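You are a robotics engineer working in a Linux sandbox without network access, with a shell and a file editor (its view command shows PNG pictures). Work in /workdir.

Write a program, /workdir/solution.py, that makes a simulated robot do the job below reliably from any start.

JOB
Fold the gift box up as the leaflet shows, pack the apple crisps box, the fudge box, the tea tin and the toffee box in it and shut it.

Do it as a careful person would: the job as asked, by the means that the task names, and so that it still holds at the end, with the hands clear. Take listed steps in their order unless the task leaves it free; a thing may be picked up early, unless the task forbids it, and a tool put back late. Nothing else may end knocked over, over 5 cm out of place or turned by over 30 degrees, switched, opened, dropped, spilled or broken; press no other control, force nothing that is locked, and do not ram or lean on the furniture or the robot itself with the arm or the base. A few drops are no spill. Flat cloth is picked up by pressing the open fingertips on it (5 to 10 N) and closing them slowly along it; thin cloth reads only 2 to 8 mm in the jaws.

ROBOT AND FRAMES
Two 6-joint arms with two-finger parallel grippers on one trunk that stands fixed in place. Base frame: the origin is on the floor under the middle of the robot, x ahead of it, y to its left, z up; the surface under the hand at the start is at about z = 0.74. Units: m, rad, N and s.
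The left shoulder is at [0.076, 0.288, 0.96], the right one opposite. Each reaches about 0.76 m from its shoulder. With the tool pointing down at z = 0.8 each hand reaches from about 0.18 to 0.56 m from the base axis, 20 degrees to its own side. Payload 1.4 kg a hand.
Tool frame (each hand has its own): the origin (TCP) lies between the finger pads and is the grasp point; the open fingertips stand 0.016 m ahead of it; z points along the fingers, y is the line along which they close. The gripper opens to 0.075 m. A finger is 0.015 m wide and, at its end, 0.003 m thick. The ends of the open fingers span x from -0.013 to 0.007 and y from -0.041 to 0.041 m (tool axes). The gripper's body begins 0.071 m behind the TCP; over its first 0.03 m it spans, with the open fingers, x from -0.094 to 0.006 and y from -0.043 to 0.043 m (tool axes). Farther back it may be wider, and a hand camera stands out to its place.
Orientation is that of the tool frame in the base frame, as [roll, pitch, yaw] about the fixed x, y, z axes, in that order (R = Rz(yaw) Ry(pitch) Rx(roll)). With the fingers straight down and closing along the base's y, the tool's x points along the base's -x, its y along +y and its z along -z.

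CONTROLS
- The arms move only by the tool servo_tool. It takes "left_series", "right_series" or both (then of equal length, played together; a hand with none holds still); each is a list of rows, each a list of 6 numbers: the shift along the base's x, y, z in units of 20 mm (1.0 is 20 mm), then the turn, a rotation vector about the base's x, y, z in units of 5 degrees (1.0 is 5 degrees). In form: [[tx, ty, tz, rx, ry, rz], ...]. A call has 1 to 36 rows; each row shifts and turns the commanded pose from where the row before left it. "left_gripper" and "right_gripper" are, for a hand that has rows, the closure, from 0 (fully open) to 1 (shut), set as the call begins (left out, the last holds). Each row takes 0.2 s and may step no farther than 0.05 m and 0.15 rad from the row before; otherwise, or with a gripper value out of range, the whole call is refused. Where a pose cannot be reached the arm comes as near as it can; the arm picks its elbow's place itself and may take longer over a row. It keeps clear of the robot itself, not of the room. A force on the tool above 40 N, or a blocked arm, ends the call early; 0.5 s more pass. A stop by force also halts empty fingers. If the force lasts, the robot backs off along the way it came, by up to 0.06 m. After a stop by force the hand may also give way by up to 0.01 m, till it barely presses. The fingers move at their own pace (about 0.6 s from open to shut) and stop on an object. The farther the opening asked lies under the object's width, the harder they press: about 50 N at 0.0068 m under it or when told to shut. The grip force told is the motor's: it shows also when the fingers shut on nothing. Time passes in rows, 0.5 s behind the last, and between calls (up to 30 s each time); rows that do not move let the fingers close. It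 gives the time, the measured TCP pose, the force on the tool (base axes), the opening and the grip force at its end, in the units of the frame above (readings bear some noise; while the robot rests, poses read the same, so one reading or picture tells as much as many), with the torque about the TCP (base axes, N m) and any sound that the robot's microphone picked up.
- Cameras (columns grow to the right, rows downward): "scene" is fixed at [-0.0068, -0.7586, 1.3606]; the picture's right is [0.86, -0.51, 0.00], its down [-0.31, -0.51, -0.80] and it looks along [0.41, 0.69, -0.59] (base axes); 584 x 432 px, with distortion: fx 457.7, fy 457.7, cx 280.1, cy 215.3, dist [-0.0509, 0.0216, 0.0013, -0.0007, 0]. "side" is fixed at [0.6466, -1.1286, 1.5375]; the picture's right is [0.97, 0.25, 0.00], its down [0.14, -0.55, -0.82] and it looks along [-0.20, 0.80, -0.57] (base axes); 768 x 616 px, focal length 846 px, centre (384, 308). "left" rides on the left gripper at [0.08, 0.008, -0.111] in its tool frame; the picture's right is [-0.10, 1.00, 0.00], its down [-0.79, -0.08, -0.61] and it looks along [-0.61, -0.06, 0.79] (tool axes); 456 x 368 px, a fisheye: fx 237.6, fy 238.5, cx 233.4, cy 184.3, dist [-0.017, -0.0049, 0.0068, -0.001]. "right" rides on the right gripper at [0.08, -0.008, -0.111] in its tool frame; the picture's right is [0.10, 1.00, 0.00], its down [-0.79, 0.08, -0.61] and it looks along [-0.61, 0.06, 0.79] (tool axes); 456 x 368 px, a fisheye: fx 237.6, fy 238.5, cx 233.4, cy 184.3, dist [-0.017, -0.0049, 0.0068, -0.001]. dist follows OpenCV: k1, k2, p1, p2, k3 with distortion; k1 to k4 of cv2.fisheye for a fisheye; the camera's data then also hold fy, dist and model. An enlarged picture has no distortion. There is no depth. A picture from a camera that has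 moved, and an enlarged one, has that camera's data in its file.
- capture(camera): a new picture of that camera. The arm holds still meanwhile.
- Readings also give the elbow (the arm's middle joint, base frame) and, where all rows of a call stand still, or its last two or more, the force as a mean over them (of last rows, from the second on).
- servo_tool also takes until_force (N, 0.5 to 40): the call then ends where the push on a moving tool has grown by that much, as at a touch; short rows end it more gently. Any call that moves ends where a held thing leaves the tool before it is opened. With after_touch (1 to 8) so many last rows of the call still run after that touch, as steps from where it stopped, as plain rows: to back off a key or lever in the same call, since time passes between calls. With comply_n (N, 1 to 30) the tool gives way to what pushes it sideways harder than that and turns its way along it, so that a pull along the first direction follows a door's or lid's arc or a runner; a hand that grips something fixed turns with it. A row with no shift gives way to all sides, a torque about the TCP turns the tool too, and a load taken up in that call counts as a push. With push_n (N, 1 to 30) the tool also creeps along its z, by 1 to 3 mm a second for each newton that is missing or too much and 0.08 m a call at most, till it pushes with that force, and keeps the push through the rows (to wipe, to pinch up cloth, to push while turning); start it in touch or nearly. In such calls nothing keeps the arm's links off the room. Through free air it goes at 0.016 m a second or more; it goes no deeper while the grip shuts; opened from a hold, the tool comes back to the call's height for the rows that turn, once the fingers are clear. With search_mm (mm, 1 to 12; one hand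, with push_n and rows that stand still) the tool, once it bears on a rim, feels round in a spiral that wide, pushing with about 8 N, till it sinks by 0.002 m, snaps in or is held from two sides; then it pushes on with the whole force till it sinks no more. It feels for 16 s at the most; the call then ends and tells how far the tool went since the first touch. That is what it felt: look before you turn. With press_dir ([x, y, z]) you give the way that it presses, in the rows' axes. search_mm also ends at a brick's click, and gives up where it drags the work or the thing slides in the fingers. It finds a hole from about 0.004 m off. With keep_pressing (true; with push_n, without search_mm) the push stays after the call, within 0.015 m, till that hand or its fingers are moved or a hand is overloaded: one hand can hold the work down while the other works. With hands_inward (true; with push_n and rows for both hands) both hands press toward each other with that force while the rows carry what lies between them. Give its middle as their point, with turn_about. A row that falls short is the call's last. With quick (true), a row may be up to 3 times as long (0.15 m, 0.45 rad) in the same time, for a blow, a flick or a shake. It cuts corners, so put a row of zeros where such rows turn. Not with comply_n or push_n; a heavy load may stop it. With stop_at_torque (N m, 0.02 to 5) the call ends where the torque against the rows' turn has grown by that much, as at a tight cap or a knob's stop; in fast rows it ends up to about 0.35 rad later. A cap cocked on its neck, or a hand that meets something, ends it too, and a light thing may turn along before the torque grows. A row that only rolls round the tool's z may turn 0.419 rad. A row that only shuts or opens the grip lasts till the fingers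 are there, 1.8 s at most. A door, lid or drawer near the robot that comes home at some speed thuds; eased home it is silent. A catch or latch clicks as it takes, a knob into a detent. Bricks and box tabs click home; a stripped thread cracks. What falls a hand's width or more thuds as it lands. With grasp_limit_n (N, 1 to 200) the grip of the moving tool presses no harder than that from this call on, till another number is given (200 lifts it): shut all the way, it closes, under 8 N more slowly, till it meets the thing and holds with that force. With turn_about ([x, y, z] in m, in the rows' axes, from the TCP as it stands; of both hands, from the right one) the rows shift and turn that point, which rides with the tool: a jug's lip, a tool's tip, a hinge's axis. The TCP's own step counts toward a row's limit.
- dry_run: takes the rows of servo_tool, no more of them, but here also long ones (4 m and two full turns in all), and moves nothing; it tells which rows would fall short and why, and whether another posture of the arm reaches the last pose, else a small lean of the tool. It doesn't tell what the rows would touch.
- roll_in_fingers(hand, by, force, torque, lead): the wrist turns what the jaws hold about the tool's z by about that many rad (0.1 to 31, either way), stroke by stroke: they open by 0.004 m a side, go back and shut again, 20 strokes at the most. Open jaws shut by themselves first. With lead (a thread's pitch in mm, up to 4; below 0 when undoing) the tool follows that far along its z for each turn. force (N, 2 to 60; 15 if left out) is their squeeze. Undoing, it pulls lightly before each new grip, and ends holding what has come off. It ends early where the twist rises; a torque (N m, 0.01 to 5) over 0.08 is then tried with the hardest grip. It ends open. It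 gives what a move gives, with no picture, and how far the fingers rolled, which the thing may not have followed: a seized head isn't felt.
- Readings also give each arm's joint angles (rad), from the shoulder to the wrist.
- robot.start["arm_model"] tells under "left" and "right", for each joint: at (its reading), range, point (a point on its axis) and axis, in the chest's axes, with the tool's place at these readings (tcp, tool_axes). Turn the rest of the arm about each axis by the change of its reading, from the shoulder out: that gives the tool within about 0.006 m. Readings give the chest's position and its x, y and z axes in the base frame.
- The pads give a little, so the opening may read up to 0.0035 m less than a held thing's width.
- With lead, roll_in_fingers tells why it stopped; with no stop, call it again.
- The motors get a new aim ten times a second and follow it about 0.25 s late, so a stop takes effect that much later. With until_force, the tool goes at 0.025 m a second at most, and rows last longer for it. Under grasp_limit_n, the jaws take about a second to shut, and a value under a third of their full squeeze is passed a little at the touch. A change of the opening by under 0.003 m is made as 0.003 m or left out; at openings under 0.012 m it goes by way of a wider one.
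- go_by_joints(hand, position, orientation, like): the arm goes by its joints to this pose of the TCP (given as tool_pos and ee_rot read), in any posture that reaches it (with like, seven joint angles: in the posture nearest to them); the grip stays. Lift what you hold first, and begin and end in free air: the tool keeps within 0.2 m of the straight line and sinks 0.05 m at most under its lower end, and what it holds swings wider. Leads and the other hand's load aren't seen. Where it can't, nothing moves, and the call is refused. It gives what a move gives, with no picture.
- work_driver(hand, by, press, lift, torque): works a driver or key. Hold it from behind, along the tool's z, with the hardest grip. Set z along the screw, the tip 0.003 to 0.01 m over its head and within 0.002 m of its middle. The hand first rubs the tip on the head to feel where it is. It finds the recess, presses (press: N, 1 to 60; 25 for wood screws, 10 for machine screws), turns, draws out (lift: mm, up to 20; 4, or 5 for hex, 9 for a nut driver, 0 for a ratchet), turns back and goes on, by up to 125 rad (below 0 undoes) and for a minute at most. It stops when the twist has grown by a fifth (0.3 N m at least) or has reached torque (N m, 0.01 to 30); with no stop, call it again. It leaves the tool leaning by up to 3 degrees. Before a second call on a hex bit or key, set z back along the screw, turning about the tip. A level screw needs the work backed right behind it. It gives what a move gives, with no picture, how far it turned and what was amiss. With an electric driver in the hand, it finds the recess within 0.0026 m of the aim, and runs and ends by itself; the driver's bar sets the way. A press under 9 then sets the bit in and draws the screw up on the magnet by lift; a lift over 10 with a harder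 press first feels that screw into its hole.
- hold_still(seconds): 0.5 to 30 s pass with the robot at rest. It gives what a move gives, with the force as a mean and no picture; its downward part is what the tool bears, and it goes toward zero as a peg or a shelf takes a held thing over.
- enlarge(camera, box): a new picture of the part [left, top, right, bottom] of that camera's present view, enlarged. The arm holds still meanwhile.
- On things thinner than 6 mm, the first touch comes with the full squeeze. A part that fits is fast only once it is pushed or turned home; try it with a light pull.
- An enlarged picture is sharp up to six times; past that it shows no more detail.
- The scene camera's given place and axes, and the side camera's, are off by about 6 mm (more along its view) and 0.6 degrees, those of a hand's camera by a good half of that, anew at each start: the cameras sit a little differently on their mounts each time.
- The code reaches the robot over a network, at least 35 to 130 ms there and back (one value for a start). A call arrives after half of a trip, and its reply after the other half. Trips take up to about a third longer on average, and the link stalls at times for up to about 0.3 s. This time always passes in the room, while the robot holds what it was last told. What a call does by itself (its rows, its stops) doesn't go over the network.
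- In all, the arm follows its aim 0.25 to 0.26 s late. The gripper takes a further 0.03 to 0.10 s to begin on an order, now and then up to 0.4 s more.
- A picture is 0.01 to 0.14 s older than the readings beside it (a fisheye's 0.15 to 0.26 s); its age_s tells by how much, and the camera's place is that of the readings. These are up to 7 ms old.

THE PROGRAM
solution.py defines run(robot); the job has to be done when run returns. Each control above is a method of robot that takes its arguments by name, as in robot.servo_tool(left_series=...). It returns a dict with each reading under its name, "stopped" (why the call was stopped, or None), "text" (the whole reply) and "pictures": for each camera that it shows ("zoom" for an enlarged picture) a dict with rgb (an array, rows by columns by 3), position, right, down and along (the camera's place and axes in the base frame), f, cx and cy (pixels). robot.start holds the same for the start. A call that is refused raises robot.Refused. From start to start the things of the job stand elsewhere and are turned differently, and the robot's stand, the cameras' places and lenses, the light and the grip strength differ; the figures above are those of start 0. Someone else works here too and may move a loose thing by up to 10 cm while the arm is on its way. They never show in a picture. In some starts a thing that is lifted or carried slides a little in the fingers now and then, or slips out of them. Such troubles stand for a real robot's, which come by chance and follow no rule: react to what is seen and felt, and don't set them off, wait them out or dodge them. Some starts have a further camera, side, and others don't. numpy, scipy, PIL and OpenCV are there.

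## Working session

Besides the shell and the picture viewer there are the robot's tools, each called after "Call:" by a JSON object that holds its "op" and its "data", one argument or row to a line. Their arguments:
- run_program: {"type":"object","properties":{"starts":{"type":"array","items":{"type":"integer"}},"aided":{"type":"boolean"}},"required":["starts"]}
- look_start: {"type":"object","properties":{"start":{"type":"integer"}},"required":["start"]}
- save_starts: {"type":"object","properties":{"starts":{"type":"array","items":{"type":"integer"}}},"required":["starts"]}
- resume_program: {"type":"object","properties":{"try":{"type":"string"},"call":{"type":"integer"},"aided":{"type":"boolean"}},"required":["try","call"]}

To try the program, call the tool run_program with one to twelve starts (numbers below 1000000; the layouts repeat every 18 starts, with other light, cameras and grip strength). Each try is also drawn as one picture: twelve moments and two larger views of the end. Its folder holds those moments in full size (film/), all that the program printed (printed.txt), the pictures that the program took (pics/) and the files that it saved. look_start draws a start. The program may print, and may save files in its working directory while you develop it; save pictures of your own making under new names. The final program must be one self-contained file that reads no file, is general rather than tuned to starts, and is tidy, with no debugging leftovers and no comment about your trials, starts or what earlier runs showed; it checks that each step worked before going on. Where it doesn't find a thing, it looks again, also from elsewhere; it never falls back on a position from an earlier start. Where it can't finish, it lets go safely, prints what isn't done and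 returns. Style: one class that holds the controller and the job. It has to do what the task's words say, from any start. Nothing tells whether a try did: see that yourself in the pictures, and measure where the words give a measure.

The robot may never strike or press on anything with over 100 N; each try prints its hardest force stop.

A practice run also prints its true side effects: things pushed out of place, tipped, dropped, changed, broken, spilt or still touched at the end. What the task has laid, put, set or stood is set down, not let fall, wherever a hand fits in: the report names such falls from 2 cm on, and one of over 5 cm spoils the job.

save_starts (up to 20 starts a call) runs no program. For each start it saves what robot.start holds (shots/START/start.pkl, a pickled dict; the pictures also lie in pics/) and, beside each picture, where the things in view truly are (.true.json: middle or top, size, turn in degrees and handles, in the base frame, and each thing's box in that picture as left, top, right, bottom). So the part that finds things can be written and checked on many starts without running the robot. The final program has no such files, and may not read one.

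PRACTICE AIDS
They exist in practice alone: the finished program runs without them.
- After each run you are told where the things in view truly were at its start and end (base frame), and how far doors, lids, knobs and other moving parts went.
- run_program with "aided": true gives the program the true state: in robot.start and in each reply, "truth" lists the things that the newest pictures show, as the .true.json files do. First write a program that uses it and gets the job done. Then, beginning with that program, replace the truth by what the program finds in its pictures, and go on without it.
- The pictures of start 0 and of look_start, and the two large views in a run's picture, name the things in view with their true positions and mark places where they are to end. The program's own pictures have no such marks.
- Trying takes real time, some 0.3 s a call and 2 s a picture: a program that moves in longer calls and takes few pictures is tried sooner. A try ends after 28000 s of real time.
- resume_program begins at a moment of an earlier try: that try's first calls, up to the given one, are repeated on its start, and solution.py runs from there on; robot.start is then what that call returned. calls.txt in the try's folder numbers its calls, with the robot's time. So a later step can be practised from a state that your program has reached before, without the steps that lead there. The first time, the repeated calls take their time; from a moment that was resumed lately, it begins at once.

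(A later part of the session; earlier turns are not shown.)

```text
  [640] wings: lfe=90 liw=96 llw=93 low=90 lwt=83 rfe=90 riw=91 rlw=93 row=90 rwt=88 | err -1 -1 0.5 tilt 0 gaps 2.0 2.0
  [646] fit r n 271 434 -0 0.2 moved -1 -0 0.2 lid=51(0) | err 0.1 -0.5 0.3 bw=91 fw=89 lbe=90 lfe=90 lid=50 liw=96 llw=93 low=90 lwt=83 tf=-3
  [649] lid held: fw=89 lbe=90 lfe=90 lid=50 liw=96 llw=93 low=90 lwt=83 rlw=88 tf=-2 | err 0 -0 0.3 tilt 0 gaps 2.0 63.8
  [654] fit l n 301 436 -3 -0.2 moved 1 -3 -0.4 lid=50(0) | err -0.3 2.5 -0.3 lbe=90 lfe=90 lid=49 liw=96 llw=88 low=90 lwt=83 rlw=88 rwt=88
  [657] propped: fw=89 lbe=90 lfe=90 lid=49 liw=96 llw=88 low=90 lwt=83 rlw=88 | err 1 -0 -0.7 tilt 0 gaps 0.0 63.8
    at l tip [-43.6  88.6  62.6] F [-2.9  0.8 11.4] gap 0.0
  !! call 662 servo_tool stopped in row 2 (right hand): the held thing left the tool; the commanded pose is now the measured one []
  !! call 664 servo_tool stopped in row 3 (right hand): the held thing left the tool; the commanded pose is now the measured one []
  [666] flap: lbe=90 lfe=90 lid=51 liw=86 llw=89 low=90 lwt=94 rlw=88 rwt=88 tf=111 | err 5 1 1.3 tilt 0 gaps 0.0 37.0
  [670] carried: fw=90 lid=75 llw=89 lwt=94 rfe=90 riw=91 rlw=89 row=90 rwt=88 tf=101 | err 9 3 1.3 tilt 0 gaps 0.0 38.9
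  [675] shut: lbe=90 lfe=90 lid=91 liw=86 llw=89 low=90 lwt=94 rfe=90 rlw=89 rwt=88 | err 6 3 0.3 tilt 0 gaps 0.0 60.5
    realign left [-1.  0. -5.] True
    realign right [-4. -1. -4.] True
  [681] fit r n 409 440 3 0.0 moved 6 3 -0.2 lid=88(0) | err -0.1 -0.5 0.5 bw=91 fw=89 lid=91 rbe=90 rfe=90 riw=91 rlw=89 row=90 rwt=88 tf=89
== shut_lid  call 682  t=1115

start 5: the program ran to its end; ended at 1147 s after 668 calls; force stops 0; side effects: none; picture: runs/101_start5/film.png
truly, at the start (base frame, m): gift box middle [0.304, -0.066, 0.741], turned -119.0 degrees; apple crisps box middle [0.404, 0.214, 0.755], turned -54.0 degrees; gift box inside top [0.307, -0.068, 0.743], turned -119.0 degrees; fudge box middle [0.554, 0.044, 0.753], turned 81.0 degrees; tea tin middle [0.42, -0.559, 0.756], turned -13.0 degrees; toffee box middle [0.413, -0.341, 0.752], turned -100.0 degrees; gift box right back ear middle [0.321, -0.222, 0.741], turned to 0.0 degrees (shut 90.0, open 0.0); gift box right wall top middle [0.22, -0.214, 0.741], turned to 0.0 degrees (shut 90.0, open 0.0); gift box right inner wall middle [0.204, -0.244, 0.741], turned to 0.0 degrees (shut 90.0, open 0.0); gift box right outer wall middle [0.238, -0.184, 0.741], turned to 0.0 degrees (shut 90.0, open 0.0); gift box right lid wing middle [0.409, -0.258, 0.741], turned to 0.0 degrees (shut 90.0, open 0.0); gift box left front ear middle [0.286, 0.09, 0.741], turned to -0.0 degrees (shut 90.0, open 0.0); gift box front wall middle [0.223, -0.021, 0.741], turned to 0.0 degrees (shut 90.0, open 0.0); gift box left outer wall middle [0.37, 0.052, 0.741], turned to 0.0 degrees (shut 90.0, open 0.0); gift box left wall top middle [0.387, 0.082, 0.741], turned to 0.0 degrees (shut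 90.0, open 0.0); gift box back wall middle [0.385, -0.112, 0.741], turned to -0.0 degrees (shut 90.0, open 0.0)
truly, at the end (base frame, m): gift box middle [0.439, -0.004, 0.741], turned -90.0 degrees; apple crisps box middle [0.476, 0.04, 0.758], turned -90.0 degrees; gift box inside top [0.443, -0.004, 0.743], turned -90.0 degrees; fudge box middle [0.477, -0.036, 0.756], turned -89.0 degrees; tea tin middle [0.423, -0.047, 0.759], turned 88.0 degrees; toffee box middle [0.423, 0.029, 0.755], turned -90.0 degrees; gift box left wall top middle [0.438, 0.096, 0.804], turned to 94.3 degrees (shut 90.0, open 0.0); gift box right wall top middle [0.44, -0.104, 0.805], turned to 90.3 degrees (shut 90.0, open 0.0); gift box left outer wall middle [0.438, 0.1, 0.773], turned to 89.6 degrees (shut 90.0, open 0.0); gift box right outer wall middle [0.44, -0.107, 0.773], turned to 89.6 degrees (shut 90.0, open 0.0); gift box left inner wall middle [0.438, 0.093, 0.773], turned to 85.0 degrees (shut 90.0, open 0.0); gift box left lid wing middle [0.439, 0.089, 0.779], turned to 89.0 degrees (shut 90.0, open 0.0); gift box right inner wall middle [0.44, -0.1, 0.773], turned to 89.0 degrees (shut 90.0, open 0.0); gift box right lid wing middle [0.44, -0.096, 0.779], turned to 89.0 degrees (shut 90.0, open 0.0); gift box left back ear middle [0.472, 0.097, 0.771], turned to 89.6 degrees (shut 90.0, open 0.0); gift box right back ear middle [0.473, -0.104, 0.771], turned to 89.6 degrees (shut 90.0, open 0.0)
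truly, parts that move: gift box right back ear turns from 90 (shut) to 0 (open) degrees: 0 at the start, 0 to 172 on the way, 89.6 at the end; gift box right wall top turns from 90 (shut) to 0 (open) degrees: 0 at the start, 0 to 109 on the way, 90.3 at the end; gift box right inner wall turns from 90 (shut) to 0 (open) degrees: 0 at the start, -1.4 to 109.7 on the way, 89 at the end; gift box right outer wall turns from 90 (shut) to 0 (open) degrees: 0 at the start, 0 to 90.4 on the way, 89.6 at the end; gift box right lid wing turns from 90 (shut) to 0 (open) degrees: 0 at the start, -1.5 to 94.5 on the way, 89 at the end; gift box left front ear turns from 90 (shut) to 0 (open) degrees: -0 at the start, -78.9 to 172 on the way, 89.5 at the end; gift box front wall turns from 90 (shut) to 0 (open) degrees: 0 at the start, 0 to 161.4 on the way, 89.2 at the end; gift box left outer wall turns from 90 (shut) to 0 (open) degrees: 0 at the start, 0 to 90 on the way, 89.6 at the end
 -1 -0.9 tilt 0 gaps 74.6 74.9
  [581] sight toffee box misfit 0.015 [ 300. -445.   54.] true [0.299, -0.446, 0.752] -125.0 0 gaps 74.6 74.9
  [584] sight toffee box misfit 0.011 [ 300. -445.   55.] true [0.299, -0.446, 0.752] -125.0 0 gaps 74.6 74.9
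  [591] sight toffee box misfit 0.014 [ 300. -445.   55.] true [0.298, -0.445, 0.752] -125.0 0 gaps 74.6 39.7
  [599] set down: bw=90 fw=90 lbe=90 lfe=90 liw=91 low=90 lwt=88 rfe=90 riw=89 | err -2 -0 -0.9 tilt 0 gaps 74.6 39.7
    down r tip [-19.7  35.   13.1] F [ 0.  -1.2  0.4] gap 39.7
  [604] fit r n 210 419 -16 2.9 moved -3 -1 0.4  | err -1.6 0.6 -1.4 bw=90 fw=89 rbe=90 rfe=90 riw=89 row=90 rwt=90
  seen toffee box 0.47259837
  [607] packed: bw=90 fw=89 rbe=90 rfe=90 riw=89 row=90 rwt=90 | err -2 1 -1.4 tilt 0 gaps 74.6 74.6
== pack_items  call 608  t=1044
  [612] fit l n 582 418 -16 1.8 moved -1 0 -1.1 lid=-1(0) | err -0.3 0.6 -0.2 lbe=90 liw=91 low=90 lwt=88 row=90 rwt=90
  [620] fit r n 563 421 -13 3.1 moved 4 3 1.3 lid=1(0) | err -4.1 -2.6 -1.5 bw=90 lbe=90 lfe=90 liw=91 low=90 lwt=88
  [627] wings: lfe=90 liw=91 llw=94 low=90 lwt=88 rfe=90 riw=89 rlw=94 row=90 rwt=90 | err 3 -2 0.6 tilt 0 gaps 2.2 1.9
  [633] fit r n 276 436 0 0.9 moved 1 0 0.9 lid=50(0) | err 1.4 -2.0 -0.3 bw=91 fw=89 lbe=90 lfe=90 lid=49 liw=91 llw=94 low=90 lwt=88 tf=-6
  [636] lid held: fw=89 lbe=90 lfe=90 lid=49 liw=91 llw=94 low=90 lwt=88 rlw=88 tf=-6 | err 1 -2 -0.3 tilt 0 gaps 2.2 64.0
  [641] fit l n 292 439 0 0.2 moved 3 0 -0.7 lid=50(0) | err -0.6 -3.0 -0.7 lbe=90 lfe=90 lid=48 liw=91 llw=88 low=90 lwt=88 rlw=88 rwt=90
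  [644] propped: fw=89 lbe=90 lfe=90 lid=48 liw=91 llw=88 low=90 lwt=88 rlw=88 | err 2 -3 -1.3 tilt 0 gaps 0.0 63.7
    at l tip [-41.2  89.8  61.9] F [-1.2  1.2 12.4] gap 0.0
  !! call 648 servo_tool stopped in row 3 (right hand): the held thing left the tool; the commanded pose is now the measured one []
  [652] flap: lbe=90 lfe=90 lid=50 liw=86 llw=88 low=90 lwt=95 rlw=88 rwt=90 tf=119 | err 4 -3 -1.3 tilt 0 gaps 0.0 37.1
  [656] carried: fw=90 lid=76 llw=89 lwt=94 rfe=90 riw=89 rlw=89 row=90 rwt=90 tf=111 | err 4 -3 -1.3 tilt 0 gaps 0.0 36.5
  [661] shut: lbe=90 lfe=90 lid=91 liw=85 llw=89 low=90 lwt=94 rfe=90 rlw=89 rwt=90 | err 4 -3 -1.3 tilt 0 gaps 0.0 59.8
    realign left [-1.  2. -5.] True
    realign right [-3. -3. -3.] True
  [667] fit r n 418 440 -0 0.4 moved 4 -0 -0.6 lid=88(0) | err 0.8 -2.9 -0.8 bw=91 fw=89 lid=91 rbe=90 rfe=90 riw=89 rlw=89 row=90 rwt=90 tf=89
== shut_lid  call 668  t=1147

start 7: the program ran to its end; ended at 871 s after 548 calls; force stops 0; side effects: gift box left side is still touched; gift box left inner is still touched; picture: runs/101_start7/film.png
truly, at the start (base frame, m): gift box middle [0.268, 0.026, 0.741], turned -79.0 degrees; apple crisps box middle [0.315, 0.445, 0.755], turned -5.0 degrees; gift box inside top [0.272, 0.027, 0.743], turned -79.0 degrees; fudge box middle [0.404, 0.326, 0.753], turned 176.0 degrees; tea tin middle [0.305, -0.29, 0.756], turned -17.0 degrees; toffee box middle [0.45, -0.153, 0.752], turned 37.0 degrees; gift box right outer wall middle [0.293, -0.107, 0.741], turned to 0.0 degrees (shut 90.0, open 0.0); gift box left back ear middle [0.334, 0.168, 0.741], turned to 0.0 degrees (shut 90.0, open 0.0); gift box right wall top middle [0.3, -0.141, 0.741], turned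 to 0.0 degrees (shut 90.0, open 0.0); gift box right back ear middle [0.382, -0.082, 0.741], turned to 0.0 degrees (shut 90.0, open 0.0); gift box right inner wall middle [0.307, -0.174, 0.741], turned to 0.0 degrees (shut 90.0, open 0.0); gift box left lid wing middle [0.428, 0.175, 0.741], turned to 0.0 degrees (shut 90.0, open 0.0); gift box left outer wall middle [0.242, 0.158, 0.741], turned to 0.0 degrees (shut 90.0, open 0.0); gift box left wall top middle [0.235, 0.193, 0.741], turned to 0.0 degrees (shut 90.0, open 0.0); gift box right front ear middle [0.202, -0.117, 0.741], turned to -0.0 degrees (shut 90.0, open 0.0); gift box left inner wall middle [0.229, 0.226, 0.741], turned to 0.0 degrees (shut 90.0, open 0.0)
truly, at the end (base frame, m): gift box middle [0.422, 0.009, 0.741], turned -86.0 degrees; apple crisps box middle [0.315, 0.445, 0.755], turned -5.0 degrees; gift box inside top [0.426, 0.01, 0.743], turned -86.0 degrees; fudge box middle [0.423, 0.444, 0.753], turned 122.0 degrees; tea tin middle [0.302, -0.44, 0.756], turned 51.0 degrees; toffee box middle [0.403, -0.475, 0.752], turned 54.0 degrees; gift box left inner wall middle [0.415, 0.106, 0.774], turned to 93.5 degrees (shut 90.0, open 0.0); gift box left outer wall middle [0.414, 0.112, 0.773], turned to 90.4 degrees (shut 90.0, open 0.0); gift box left front ear middle [0.379, 0.106, 0.773], turned to 90.0 degrees (shut 90.0, open 0.0); gift box left wall top middle [0.415, 0.108, 0.805], turned to 87.0 degrees (shut 90.0, open 0.0); gift box left back ear middle [0.45, 0.112, 0.773], turned to 90.0 degrees (shut 90.0, open 0.0); gift box front wall middle [0.358, 0.005, 0.773], turned to 86.2 degrees (shut 90.0, open 0.0); gift box left lid wing middle [0.482, 0.129, 0.865], turned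 to -1.4 degrees (shut 90.0, open 0.0); gift box back wall middle [0.485, 0.014, 0.773], turned to 86.8 degrees (shut 90.0, open 0.0); gift box right lid wing middle [0.499, -0.101, 0.865], turned to -1.3 degrees (shut 90.0, open 0.0); gift box right inner wall middle [0.435, -0.17, 0.782], turned to 0.7 degrees (shut 90.0, open 0.0)
truly, parts that move: gift box right outer wall turns from 90 (shut) to 0 (open) degrees: 0 at the start, 0 to 86.5 on the way, 2.2 at the end; gift box left back ear turns from 90 (shut) to 0 (open) degrees: 0 at the start, 0 to 172 on the way, 90 at the end; gift box right wall top turns from 90 (shut) to 0 (open) degrees: 0 at the start, 0 to 109.5 on the way, 102.3 at the end; gift box right back ear turns from 90 (shut) to 0 (open) degrees: 0 at the start, 0 to 172 on the way, 90.7 at the end; gift box right inner wall turns from 90 (shut) to 0 (open) degrees: 0 at the start, -3.3 to 10.1 on the way, 0.7 at the end; gift box left lid wing turns from 90 (shut) to 0 (open) degrees: 0 at the start, -4.5 to 0.3 on the way, -1.4 at the end; gift box left outer wall turns from 90 (shut) to 0 (open) degrees: 0 at the start, 0 to 90.5 on the way, 90.4 at the end; gift box left wall top turns from 90 (shut) to 0 (open) degrees: 0 at the start, 0 to 99.6 on the way, 87 at the end
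gn right [-0.  8. -2.] True
  [499] fit r n 228 422 8 3.8 moved 2 -0 0.2  | err -1.7 0.3 0.3 bw=87 fw=85 lbe=90 lfe=90 liw=94 low=90 lwt=86
  [503] funnel: lbe=90 lfe=90 liw=93 low=90 lwt=87 rbe=91 rfe=31 row=6 rwt=56 | err -3 -1 -0.7 tilt 1 gaps 9.2 58.6
  [507] outer up: lbe=90 lfe=90 liw=92 low=90 lwt=88 rbe=91 rfe=32 row=6 rwt=69 | err -4 -1 -1.7 tilt 2 gaps 9.7 43.2
  !! call 508 servo_tool stopped in row 4 (right hand): the held thing left the tool; the commanded pose is now the measured one []
  [513] rolled: lbe=90 lfe=90 liw=94 low=90 lwt=87 rbe=91 rfe=34 row=5 rwt=105 | err -1 1 0.3 tilt 0 gaps 8.9 30.5
  [516] squeezed: lbe=90 lfe=90 liw=94 low=90 lwt=87 rbe=91 rfe=34 riw=-3 row=2 rwt=104 | err 0 2 1.3 tilt 0 gaps 8.9 3.2
    at r tip [  13.7 -155.8   18.7] F [ -2.6 -12.1   2.4] gap 3.2
  [518] latched 0: lbe=90 lfe=90 liw=94 low=90 lwt=87 rbe=91 rfe=34 riw=2 row=3 rwt=106 | err 0 2 1.3 tilt 0 gaps 8.9 31.1
    realign right [1. 9. 4.] True
  [523] fit r n 228 423 10 4.2 moved 0 0 0.4  | err -1.4 -0.3 -0.1 bw=87 fw=86 lbe=90 lfe=90 liw=94 low=90 lwt=87
  [527] funnel: lbe=90 lfe=90 liw=93 low=90 lwt=88 rbe=91 rfe=35 row=6 rwt=57 | err -2 -1 -0.1 tilt 1 gaps 9.2 58.6
  [531] outer up: lbe=90 lfe=90 liw=92 low=90 lwt=89 rbe=91 rfe=36 row=6 rwt=70 | err -4 -2 -2.1 tilt 2 gaps 9.5 42.9
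  !! call 532 servo_tool stopped in row 3 (right hand): the held thing left the tool; the commanded pose is now the measured one []
  [537] rolled: lbe=90 lfe=90 liw=93 low=90 lwt=87 rbe=91 rfe=37 rwt=109 | err 0 0 0.9 tilt 0 gaps 8.9 30.5
  [540] squeezed: lbe=90 lfe=90 liw=93 low=90 lwt=88 rbe=91 rfe=27 riw=-3 rwt=105 | err 1 1 0.9 tilt 0 gaps 8.9 3.0
    at r tip [  12.4 -156.8   17. ] F [  1.3 -10.4   4.2] gap 3.0
  [542] latched 0: lbe=90 lfe=90 liw=93 low=90 lwt=88 rbe=91 rfe=32 row=2 rwt=102 | err 1 1 0.9 tilt 0 gaps 8.9 30.8
    realign right [2. 8. 5.] True
  [547] fit r n 229 423 9 4.2 moved -0 -1 0.0  | err -1.4 -0.1 -0.2 bw=87 fw=86 lbe=90 lfe=90 liw=94 low=90 lwt=87
Traceback (most recent call last):
  File "solution.py", line 1708, in go
    getattr(s, name)(*args)
    ~~~~~~~~~~~~~~~~^^^^^^^
  File "solution.py", line 1352, in roll_sides
    self.close_side(second)
    ~~~~~~~~~~~~~~~^^^^^^^^
  File "solution.py", line 1324, in close_side
    raise RuntimeError('the tabs of a side wall did not click')
RuntimeError: the tabs of a side wall did not click

  [548] failed: bw=87 fw=86 lbe=90 lfe=90 liw=94 low=90 lwt=87 | err -1 -0 -0.2 tilt 0 gaps 8.9 74.8

start 8: the program ran to its end; ended at 1165 s after 719 calls; force stops 0; side effects: none; picture: runs/101_start8/film.png
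truly, at the start (base frame, m): gift box middle [0.264, -0.056, 0.741], turned -76.0 degrees; apple crisps box middle [0.253, 0.288, 0.755], turned -28.0 degrees; gift box inside top [0.268, -0.055, 0.743], turned -76.0 degrees; fudge box middle [0.452, 0.18, 0.753], turned -159.0 degrees; tea tin middle [0.533, -0.336, 0.756], turned 16.0 degrees; toffee box middle [0.487, -0.254, 0.752], turned -153.0 degrees; gift box left outer wall middle [0.23, 0.074, 0.741], turned to 0.0 degrees (shut 90.0, open 0.0); gift box left back ear middle [0.321, 0.09, 0.741], turned to 0.0 degrees (shut 90.0, open 0.0); gift box left wall top middle [0.222, 0.108, 0.741], turned to 0.0 degrees (shut 90.0, open 0.0); gift box left inner wall middle [0.213, 0.141, 0.741], turned to 0.0 degrees (shut 90.0, open 0.0); gift box back wall middle [0.354, -0.033, 0.741], turned to -0.0 degrees (shut 90.0, open 0.0); gift box left front ear middle [0.143, 0.044, 0.741], turned to -0.0 degrees (shut 90.0, open 0.0); gift box left lid wing middle [0.415, 0.102, 0.741], turned to 0.0 degrees (shut 90.0, open 0.0); gift box front wall middle [0.174, -0.079, 0.741], turned to 0.0 degrees (shut 90.0, open 0.0); gift box lid middle [0.443, -0.01, 0.741], turned to -0.0 degrees (shut 90.0, open 0.0); gift box right back ear middle [0.385, -0.157, 0.741], turned to 0.0 degrees (shut 90.0, open 0.0)
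truly, at the end (base frame, m): gift box middle [0.438, 0.0, 0.741], turned -90.0 degrees; apple crisps box middle [0.474, 0.044, 0.758], turned -89.0 degrees; gift box inside top [0.442, 0.0, 0.743], turned -90.0 degrees; fudge box middle [0.476, -0.032, 0.756], turned 90.0 degrees; tea tin middle [0.42, -0.041, 0.759], turned 91.0 degrees; toffee box middle [0.42, 0.036, 0.755], turned -91.0 degrees; gift box right wall top middle [0.438, -0.1, 0.805], turned to 90.1 degrees (shut 90.0, open 0.0); gift box left wall top middle [0.437, 0.101, 0.804], turned to 92.6 degrees (shut 90.0, open 0.0); gift box right front ear middle [0.403, -0.1, 0.772], turned to 89.5 degrees (shut 90.0, open 0.0); gift box left front ear middle [0.403, 0.1, 0.772], turned to 89.5 degrees (shut 90.0, open 0.0); gift box right outer wall middle [0.438, -0.103, 0.773], turned to 89.6 degrees (shut 90.0, open 0.0); gift box left outer wall middle [0.437, 0.104, 0.773], turned to 89.6 degrees (shut 90.0, open 0.0); gift box right inner wall middle [0.438, -0.096, 0.773], turned to 89.2 degrees (shut 90.0, open 0.0); gift box right lid wing middle [0.438, -0.092, 0.779], turned to 89.0 degrees (shut 90.0, open 0.0); gift box left inner wall middle [0.437, 0.097, 0.773], turned to 86.7 degrees (shut 90.0, open 0.0); gift box left lid wing middle [0.438, 0.093, 0.779], turned to 89.0 degrees (shut 90.0, open 0.0)
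truly, parts that move: gift box left outer wall turns from 90 (shut) to 0 (open) degrees: 0 at the start, 0 to 90.4 on the way, 89.6 at the end; gift box left back ear turns from 90 (shut) to 0 (open) degrees: 0 at the start, 0 to 172 on the way, 89.6 at the end; gift box left wall top turns from 90 (shut) to 0 (open) degrees: 0 at the start, 0 to 97.8 on the way, 92.6 at the end; gift box left inner wall turns from 90 (shut) to 0 (open) degrees: 0 at the start, -1.2 to 114.3 on the way, 86.7 at the end; gift box back wall turns from 90 (shut) to 0 (open) degrees: -0 at the start, -0 to 92.2 on the way, 91.2 at the end; gift box left front ear turns from 90 (shut) to 0 (open) degrees: -0 at the start, -78.8 to 172 on the way, 89.5 at the end; gift box left lid wing turns from 90 (shut) to 0 (open) degrees: 0 at the start, -4.5 to 92.9 on the way, 89 at the end; gift box front wall turns from 90 (shut) to 0 (open) degrees: 0 at the start, 0 to 161.4 on the way, 89.2 at the end
125.0 0 gaps 74.9 74.9
  [634] sight toffee box misfit 0.014 [ 301. -445.   55.] true [0.303, -0.443, 0.752] -125.0 0 gaps 74.9 74.9
  [641] sight toffee box misfit 0.015 [ 300. -444.   55.] true [0.302, -0.442, 0.752] -125.0 0 gaps 74.9 39.5
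  [649] set down: bw=90 fw=89 lbe=90 lfe=90 liw=93 low=90 lwt=86 rfe=90 riw=89 | err -2 1 0.5 tilt 0 gaps 74.9 39.5
    down r tip [-19.3  37.9  16.1] F [0.2 0.1 0.2] gap 39.5
  [654] fit r n 193 409 -11 0.4 moved -3 -1 0.8  | err -2.6 1.9 -0.3 bw=90 fw=89 rbe=90 rfe=90 riw=89 row=90 rwt=90
  seen toffee box 0.4644237
  [657] packed: bw=90 fw=89 rbe=90 rfe=90 riw=89 row=90 rwt=90 | err -3 2 -0.3 tilt 0 gaps 74.9 74.9
== pack_items  call 658  t=1061
  [662] fit l n 552 407 -15 -0.2 moved -2 -4 -0.6 lid=-0(0) | err -1.0 5.9 0.3 lbe=90 liw=93 low=90 lwt=86 row=90 rwt=90
  [671] fit r n 649 408 -8 1.1 moved 1 7 1.3 lid=0(0) | err -1.7 -0.9 -1.0 bw=90 lbe=90 lfe=90 liw=93 low=90 lwt=86
  [677] wings: lfe=90 liw=93 llw=93 low=90 lwt=86 rfe=90 riw=89 rlw=94 row=90 rwt=90 | err 0 0 1.1 tilt 0 gaps 2.1 2.1
  [683] fit r n 242 433 -0 0.9 moved -2 -0 0.9 lid=50(0) | err 1.1 0.6 0.2 bw=91 fw=90 lbe=90 lfe=90 lid=50 liw=93 llw=93 low=90 lwt=86 tf=-6
  [686] lid held: fw=90 lbe=90 lfe=90 lid=50 liw=93 llw=93 low=90 lwt=86 rlw=88 tf=-6 | err 1 1 0.2 tilt 0 gaps 2.1 64.0
  [691] fit l n 271 436 -2 0.3 moved 3 -1 -0.7 lid=50(0) | err -0.1 0.8 -0.2 lbe=90 lfe=90 lid=48 liw=93 llw=88 low=90 lwt=86 rlw=88 rwt=90
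  [694] propped: fw=90 lbe=90 lfe=90 lid=48 liw=93 llw=88 low=90 lwt=86 rlw=88 | err 3 -0 -0.8 tilt 0 gaps 0.0 64.0
    at l tip [-40.7  88.9  62.2] F [-1.7  1.1 12. ] gap 0.0
  !! call 699 servo_tool stopped in row 2 (right hand): the held thing left the tool; the commanded pose is now the measured one []
  !! call 701 servo_tool stopped in row 2 (right hand): the held thing left the tool; the commanded pose is now the measured one []
  [703] flap: lbe=90 lfe=90 lid=51 liw=87 llw=88 low=90 lwt=94 rlw=88 rwt=90 tf=112 | err 6 1 0.2 tilt 0 gaps 0.0 37.1
  [707] carried: fw=90 lid=75 llw=89 lwt=93 rfe=90 riw=89 rlw=89 row=90 rwt=90 tf=101 | err 7 2 0.2 tilt 0 gaps 0.0 38.8
  [712] shut: lbe=90 lfe=90 lid=91 liw=87 llw=89 low=90 lwt=93 rfe=90 rlw=89 rwt=90 | err 5 1 -0.8 tilt 0 gaps 0.0 60.5
    realign left [-1.  1. -5.] True
    realign right [-4.  0. -6.] True
  [718] fit r n 426 438 1 -0.2 moved 5 1 -1.1 lid=88(0) | err 0.5 -0.2 0.3 bw=91 fw=89 lid=91 rbe=90 rfe=90 riw=89 rlw=89 row=90 rwt=90 tf=89
== shut_lid  call 719  t=1165

start 9: the program ran to its end; ended at 1187 s after 698 calls; force stops 0; side effects: none; picture: runs/101_start9/film.png
truly, at the start (base frame, m): gift box middle [0.441, -0.057, 0.741], turned -70.0 degrees; apple crisps box middle [0.585, 0.253, 0.755], turned 116.0 degrees; gift box inside top [0.444, -0.055, 0.743], turned -70.0 degrees; fudge box middle [0.693, 0.158, 0.753], turned -20.0 degrees; tea tin middle [0.704, -0.42, 0.756], turned 141.0 degrees; toffee box middle [0.549, -0.362, 0.752], turned 40.0 degrees; gift box left inner wall middle [0.37, 0.135, 0.741], turned to 0.0 degrees (shut 90.0, open 0.0); gift box right front ear middle [0.399, -0.208, 0.741], turned to -0.0 degrees (shut 90.0, open 0.0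); gift box left wall top middle [0.382, 0.103, 0.741], turned to 0.0 degrees (shut 90.0, open 0.0); gift box right inner wall middle [0.511, -0.248, 0.741], turned to 0.0 degrees (shut 90.0, open 0.0); gift box right wall top middle [0.499, -0.216, 0.741], turned to 0.0 degrees (shut 90.0, open 0.0); gift box left outer wall middle [0.394, 0.07, 0.741], turned to 0.0 degrees (shut 90.0, open 0.0)
truly, at the end (base frame, m): gift box middle [0.439, 0.0, 0.741], turned -90.0 degrees; apple crisps box middle [0.475, 0.042, 0.758], turned -90.0 degrees; gift box inside top [0.443, 0.0, 0.743], turned -90.0 degrees; fudge box middle [0.476, -0.035, 0.756], turned -92.0 degrees; tea tin middle [0.42, -0.038, 0.759], turned 88.0 degrees; toffee box middle [0.42, 0.034, 0.755], turned 89.0 degrees; gift box right wall top middle [0.438, -0.1, 0.805], turned to 89.6 degrees (shut 90.0, open 0.0); gift box right front ear middle [0.404, -0.1, 0.772], turned to 89.5 degrees (shut 90.0, open 0.0); gift box left wall top middle [0.439, 0.1, 0.805], turned to 86.9 degrees (shut 90.0, open 0.0); gift box left front ear middle [0.404, 0.1, 0.772], turned to 89.5 degrees (shut 90.0, open 0.0); gift box right outer wall middle [0.438, -0.103, 0.773], turned to 89.6 degrees (shut 90.0, open 0.0); gift box left outer wall middle [0.439, 0.104, 0.773], turned to 89.6 degrees (shut 90.0, open 0.0); gift box right inner wall middle [0.438, -0.096, 0.774], turned to 89.8 degrees (shut 90.0, open 0.0); gift box right lid wing middle [0.438, -0.092, 0.779], turned to 89.0 degrees (shut 90.0, open 0.0); gift box left inner wall middle [0.439, 0.097, 0.774], turned to 92.4 degrees (shut 90.0, open 0.0); gift box left lid wing middle [0.439, 0.093, 0.779], turned to 89.0 degrees (shut 90.0,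 open 0.0)
truly, parts that move: gift box left inner wall turns from 90 (shut) to 0 (open) degrees: 0 at the start, -1.1 to 110.8 on the way, 92.4 at the end; gift box right front ear turns from 90 (shut) to 0 (open) degrees: -0 at the start, -78.9 to 172 on the way, 89.5 at the end; gift box left wall top turns from 90 (shut) to 0 (open) degrees: 0 at the start, 0 to 92.1 on the way, 86.9 at the end; gift box right inner wall turns from 90 (shut) to 0 (open) degrees: 0 at the start, -1.3 to 110.6 on the way, 89.8 at the end; gift box right wall top turns from 90 (shut) to 0 (open) degrees: 0 at the start, 0 to 111.4 on the way, 89.6 at the end; gift box left outer wall turns from 90 (shut) to 0 (open) degrees: 0 at the start, 0 to 90.4 on the way, 89.6 at the end; gift box left back ear turns from 90 (shut) to 0 (open) degrees: 0 at the start, 0 to 172 on the way, 89.6 at the end; gift box left front ear turns from 90 (shut) to 0 (open) degrees: -0 at the start, -78.9 to 172 on the way, 89.5 at the end
7] fit r n 216 413 -10 0.8 moved -2 -4 0.5  | err -2.0 0.2 -0.8 bw=90 fw=89 rbe=90 rfe=90 riw=90 row=90 rwt=90
  seen tea tin 0.26744524
  [610] packed: bw=90 fw=89 rbe=90 rfe=90 riw=90 row=90 rwt=90 | err -2 0 -0.8 tilt 0 gaps 75.0 74.8
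  [614] sight toffee box misfit 0.014 [ 381. -445.   55.] true [0.382, -0.44, 0.752] 55.0 0 gaps 75.0 74.8
  [617] sight toffee box misfit 0.012 [ 381. -444.   55.] true [0.382, -0.44, 0.752] 55.0 0 gaps 75.0 74.8
  [624] sight toffee box misfit 0.017 [ 380. -444.   55.] true [0.382, -0.44, 0.752] 55.0 0 gaps 75.0 39.9
  [631] set down: bw=90 fw=89 lbe=90 lfe=90 liw=100 low=90 lwt=79 rfe=90 riw=90 | err -2 0 0.2 tilt 0 gaps 75.0 39.7
    down r tip [-19.5  34.9  14.1] F [ 0.4 -0.6  1. ] gap 39.7
  [636] fit r n 225 411 -11 1.5 moved -2 -1 0.7  | err -2.8 1.8 -0.5 bw=90 fw=89 rbe=90 rfe=90 riw=90 row=90 rwt=90
  seen toffee box 0.39658087
  [639] packed: bw=90 fw=89 rbe=90 rfe=90 riw=90 row=90 rwt=90 | err -3 2 -0.5 tilt 0 gaps 75.0 74.8
== pack_items  call 640  t=1089
  [644] fit l n 380 408 -12 0.6 moved -2 -1 -0.9 lid=-0(0) | err -0.7 3.0 0.4 lbe=90 liw=100 low=90 lwt=79 row=90 rwt=90
  [653] fit r n 469 413 -7 2.2 moved 4 6 1.6 lid=1(0) | err -5.1 -2.5 -1.2 bw=90 lbe=90 lfe=90 liw=100 low=90 lwt=79
  [660] wings: lfe=90 liw=100 llw=95 low=90 lwt=79 rfe=90 riw=90 rlw=94 row=90 rwt=90 | err 3 -1 0.0 tilt 0 gaps 2.1 2.1
  [666] fit r n 261 438 0 0.6 moved 3 0 0.6 lid=51(0) | err -0.3 -0.4 -0.6 bw=91 fw=90 lbe=90 lfe=90 lid=50 liw=100 llw=94 low=90 lwt=79 tf=-5
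  [669] lid held: fw=90 lbe=90 lfe=90 lid=50 liw=100 llw=94 low=90 lwt=79 rlw=88 tf=-5 | err -0 -0 -0.6 tilt 0 gaps 2.1 63.8
  [674] fit l n 260 441 -5 0.3 moved 3 -5 -0.3 lid=50(0) | err -2.3 3.5 -0.3 lbe=90 lfe=90 lid=49 liw=100 llw=88 low=90 lwt=79 rlw=88 rwt=90
  [677] propped: fw=90 lbe=90 lfe=90 lid=49 liw=100 llw=90 low=90 lwt=79 rlw=88 | err 1 -1 -0.6 tilt 0 gaps 0.0 63.8
    at l tip [-41.4  87.2  61.4] F [-1.8  1.5 11.3] gap 0.0
  [684] flap: lbe=90 lfe=90 lid=50 liw=93 llw=90 low=90 lwt=88 rlw=88 rwt=90 tf=122 | err 1 -1 -0.6 tilt 0 gaps 0.0 38.2
  [688] carried: fw=90 lid=75 llw=89 lwt=87 rfe=90 riw=90 rlw=89 row=90 rwt=90 tf=117 | err 1 -1 -0.6 tilt 0 gaps 0.0 38.4
  [693] shut: lbe=90 lfe=90 lid=91 liw=92 llw=89 low=90 lwt=87 rfe=90 rlw=89 rwt=90 | err 1 -1 -0.6 tilt 0 gaps 0.0 60.5
  [697] fit r n 423 438 1 -0.1 moved -0 0 -0.7 lid=88(0) | err 0.9 -1.9 0.1 bw=91 fw=89 lid=91 rbe=90 rfe=90 riw=90 rlw=89 row=90 rwt=90 tf=89
== shut_lid  call 698  t=1187

start 10: the program ran to its end; ended at 1269 s after 764 calls; force stops 0; side effects: none; picture: runs/101_start10/film.png
truly, at the start (base frame, m): gift box middle [0.45, -0.113, 0.741], turned -89.0 degrees; apple crisps box middle [0.632, 0.336, 0.755], turned 84.0 degrees; gift box inside top [0.454, -0.113, 0.743], turned -89.0 degrees; fudge box middle [0.504, 0.205, 0.753], turned -9.0 degrees; tea tin middle [0.453, -0.414, 0.756], turned 147.0 degrees; toffee box middle [0.737, -0.493, 0.752], turned -46.0 degrees; gift box right inner wall middle [0.453, -0.317, 0.741], turned to 0.0 degrees (shut 90.0, open 0.0); gift box right wall top middle [0.452, -0.283, 0.741], turned to 0.0 degrees (shut 90.0, open 0.0); gift box right front ear middle [0.36, -0.242, 0.741], turned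 to -0.0 degrees (shut 90.0, open 0.0); gift box right outer wall middle [0.452, -0.248, 0.741], turned to 0.0 degrees (shut 90.0, open 0.0); gift box left inner wall middle [0.447, 0.091, 0.741], turned to 0.0 degrees (shut 90.0, open 0.0)
truly, at the end (base frame, m): gift box middle [0.442, -0.006, 0.741], turned -90.0 degrees; apple crisps box middle [0.479, 0.038, 0.758], turned -90.0 degrees; gift box inside top [0.446, -0.006, 0.743], turned -90.0 degrees; fudge box middle [0.48, -0.038, 0.756], turned 90.0 degrees; tea tin middle [0.424, -0.047, 0.759], turned -91.0 degrees; toffee box middle [0.425, 0.027, 0.755], turned 90.0 degrees; gift box right wall top middle [0.442, -0.106, 0.805], turned to 88.3 degrees (shut 90.0, open 0.0); gift box left wall top middle [0.442, 0.094, 0.805], turned to 90.0 degrees (shut 90.0, open 0.0); gift box right front ear middle [0.408, -0.106, 0.772], turned to 89.5 degrees (shut 90.0, open 0.0); gift box left front ear middle [0.408, 0.094, 0.772], turned to 89.5 degrees (shut 90.0, open 0.0); gift box right outer wall middle [0.442, -0.109, 0.773], turned to 89.6 degrees (shut 90.0, open 0.0); gift box left outer wall middle [0.442, 0.098, 0.773], turned to 89.6 degrees (shut 90.0, open 0.0); gift box right inner wall middle [0.442, -0.102, 0.774], turned to 91.1 degrees (shut 90.0, open 0.0); gift box right lid wing middle [0.442, -0.098, 0.779], turned to 89.0 degrees (shut 90.0, open 0.0); gift box left inner wall middle [0.442, 0.09, 0.774], turned to 89.4 degrees (shut 90.0, open 0.0); gift box left lid wing middle [0.442, 0.086, 0.779], turned to 89.0 degrees (shut 90.0, open 0.0)
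truly, parts that move: gift box right inner wall turns from 90 (shut) to 0 (open) degrees: 0 at the start, -1.2 to 110.3 on the way, 91.1 at the end; gift box right wall top turns from 90 (shut) to 0 (open) degrees: 0 at the start, 0 to 101.8 on the way, 88.3 at the end; gift box right front ear turns from 90 (shut) to 0 (open) degrees: -0 at the start, -78.6 to 172 on the way, 89.5 at the end; gift box right outer wall turns from 90 (shut) to 0 (open) degrees: 0 at the start, 0 to 90.4 on the way, 89.6 at the end; gift box left inner wall turns from 90 (shut) to 0 (open) degrees: 0 at the start, -1.6 to 111.2 on the way, 89.4 at the end; gift box left wall top turns from 90 (shut) to 0 (open) degrees: 0 at the start, -0.5 to 106.5 on the way, 90 at the end; gift box left front ear turns from 90 (shut) to 0 (open) degrees: -0 at the start, -78.6 to 172 on the way, 89.5 at the end; gift box left outer wall turns from 90 (shut) to 0 (open) degrees: 0 at the start, 0 to 90.4 on the way, 89.6 at the end
[672] fit r n 232 402 -3 -1.0 moved -3 -3 -0.3  | err -2.3 0.8 -0.4 bw=90 fw=89 rbe=90 rfe=90 riw=91 row=90 rwt=88
  seen tea tin 0.28420472
  [675] packed: bw=90 fw=89 rbe=90 rfe=90 riw=91 row=90 rwt=88 | err -2 1 -0.4 tilt 0 gaps 74.7 74.7
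  [679] sight toffee box misfit 0.017 [ 489. -478.   56.] true [0.493, -0.479, 0.752] 56.0 0 gaps 74.7 74.7
  [682] sight toffee box misfit 0.012 [ 488. -478.   56.] true [0.493, -0.479, 0.752] 56.0 0 gaps 74.7 74.7
  [690] sight toffee box misfit 0.016 [ 488. -477.   56.] true [0.492, -0.478, 0.752] 56.0 0 gaps 74.7 39.6
  [697] set down: bw=90 fw=89 lbe=90 lfe=90 liw=99 low=90 lwt=80 rfe=90 riw=91 | err -2 1 -0.4 tilt 0 gaps 74.7 39.6
    down r tip [-19.8  32.8  15.3] F [ 1.5 -1.2  0.4] gap 39.6
  [702] fit r n 254 401 -4 -0.8 moved -2 -1 0.2  | err -2.6 1.9 -0.6 bw=90 fw=89 rbe=90 rfe=90 riw=91 row=90 rwt=88
  seen toffee box 0.45630148
  [705] packed: bw=90 fw=89 rbe=90 rfe=90 riw=91 row=90 rwt=88 | err -3 2 -0.6 tilt 0 gaps 74.7 74.7
== pack_items  call 706  t=1170
  [710] fit l n 562 398 -5 -1.5 moved -3 -0 -0.7 lid=-0(0) | err -0.0 2.3 0.0 lbe=90 liw=99 low=90 lwt=80 row=90 rwt=88
  [719] fit r n 520 402 -0 -0.1 moved 4 4 1.4 lid=1(0) | err -3.8 -2.2 -1.4 bw=90 lbe=90 lfe=90 liw=99 low=90 lwt=80
  [726] wings: lfe=90 liw=99 llw=95 low=90 lwt=80 rfe=90 riw=91 rlw=93 row=90 rwt=88 | err 3 -1 -0.5 tilt 0 gaps 2.1 2.1
  [732] fit r n 230 438 -1 0.8 moved 3 -1 0.8 lid=51(0) | err 1.0 0.8 -1.3 bw=91 fw=90 lbe=90 lfe=90 lid=50 liw=99 llw=94 low=90 lwt=80 tf=-3
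  [735] lid held: fw=90 lbe=90 lfe=90 lid=50 liw=99 llw=94 low=90 lwt=80 rlw=88 tf=-3 | err 1 1 -1.3 tilt 0 gaps 2.1 63.9
  [740] fit l n 288 440 -1 0.4 moved 2 1 -0.4 lid=50(0) | err -1.3 -0.9 -0.9 lbe=90 lfe=90 lid=49 liw=99 llw=88 low=90 lwt=80 rlw=88 rwt=88
  [743] propped: fw=90 lbe=90 lfe=90 lid=49 liw=99 llw=89 low=90 lwt=80 rlw=88 | err 1 -0 -1.3 tilt 0 gaps 0.0 63.9
    at l tip [-41.4  90.8  62.7] F [-2.   3.3 11.4] gap 0.0
  [750] flap: lbe=90 lfe=90 lid=51 liw=90 llw=89 low=90 lwt=91 rlw=88 rwt=88 tf=120 | err 1 -0 -1.3 tilt 0 gaps 0.0 36.9
  [754] carried: fw=90 lid=76 llw=89 lwt=90 rfe=90 riw=91 rlw=89 row=90 rwt=88 tf=115 | err 1 -0 -1.3 tilt 0 gaps 0.0 36.9
  [759] shut: lbe=90 lfe=90 lid=91 liw=89 llw=89 low=90 lwt=90 rfe=90 rlw=89 rwt=88 | err 1 -0 -1.3 tilt 0 gaps 0.0 60.3
  [763] fit r n 413 439 -1 0.2 moved 1 1 -0.7 lid=88(0) | err 0.4 -1.0 -0.6 bw=91 fw=89 lid=91 rbe=90 rfe=90 riw=91 rlw=89 row=90 rwt=88 tf=89
== shut_lid  call 764  t=1269

start 13: the program ran to its end; ended at 774 s after 436 calls; force stops 0; side effects: gift box left back ear is still touched; gift box lid is still touched; picture: runs/101_start13/film.png
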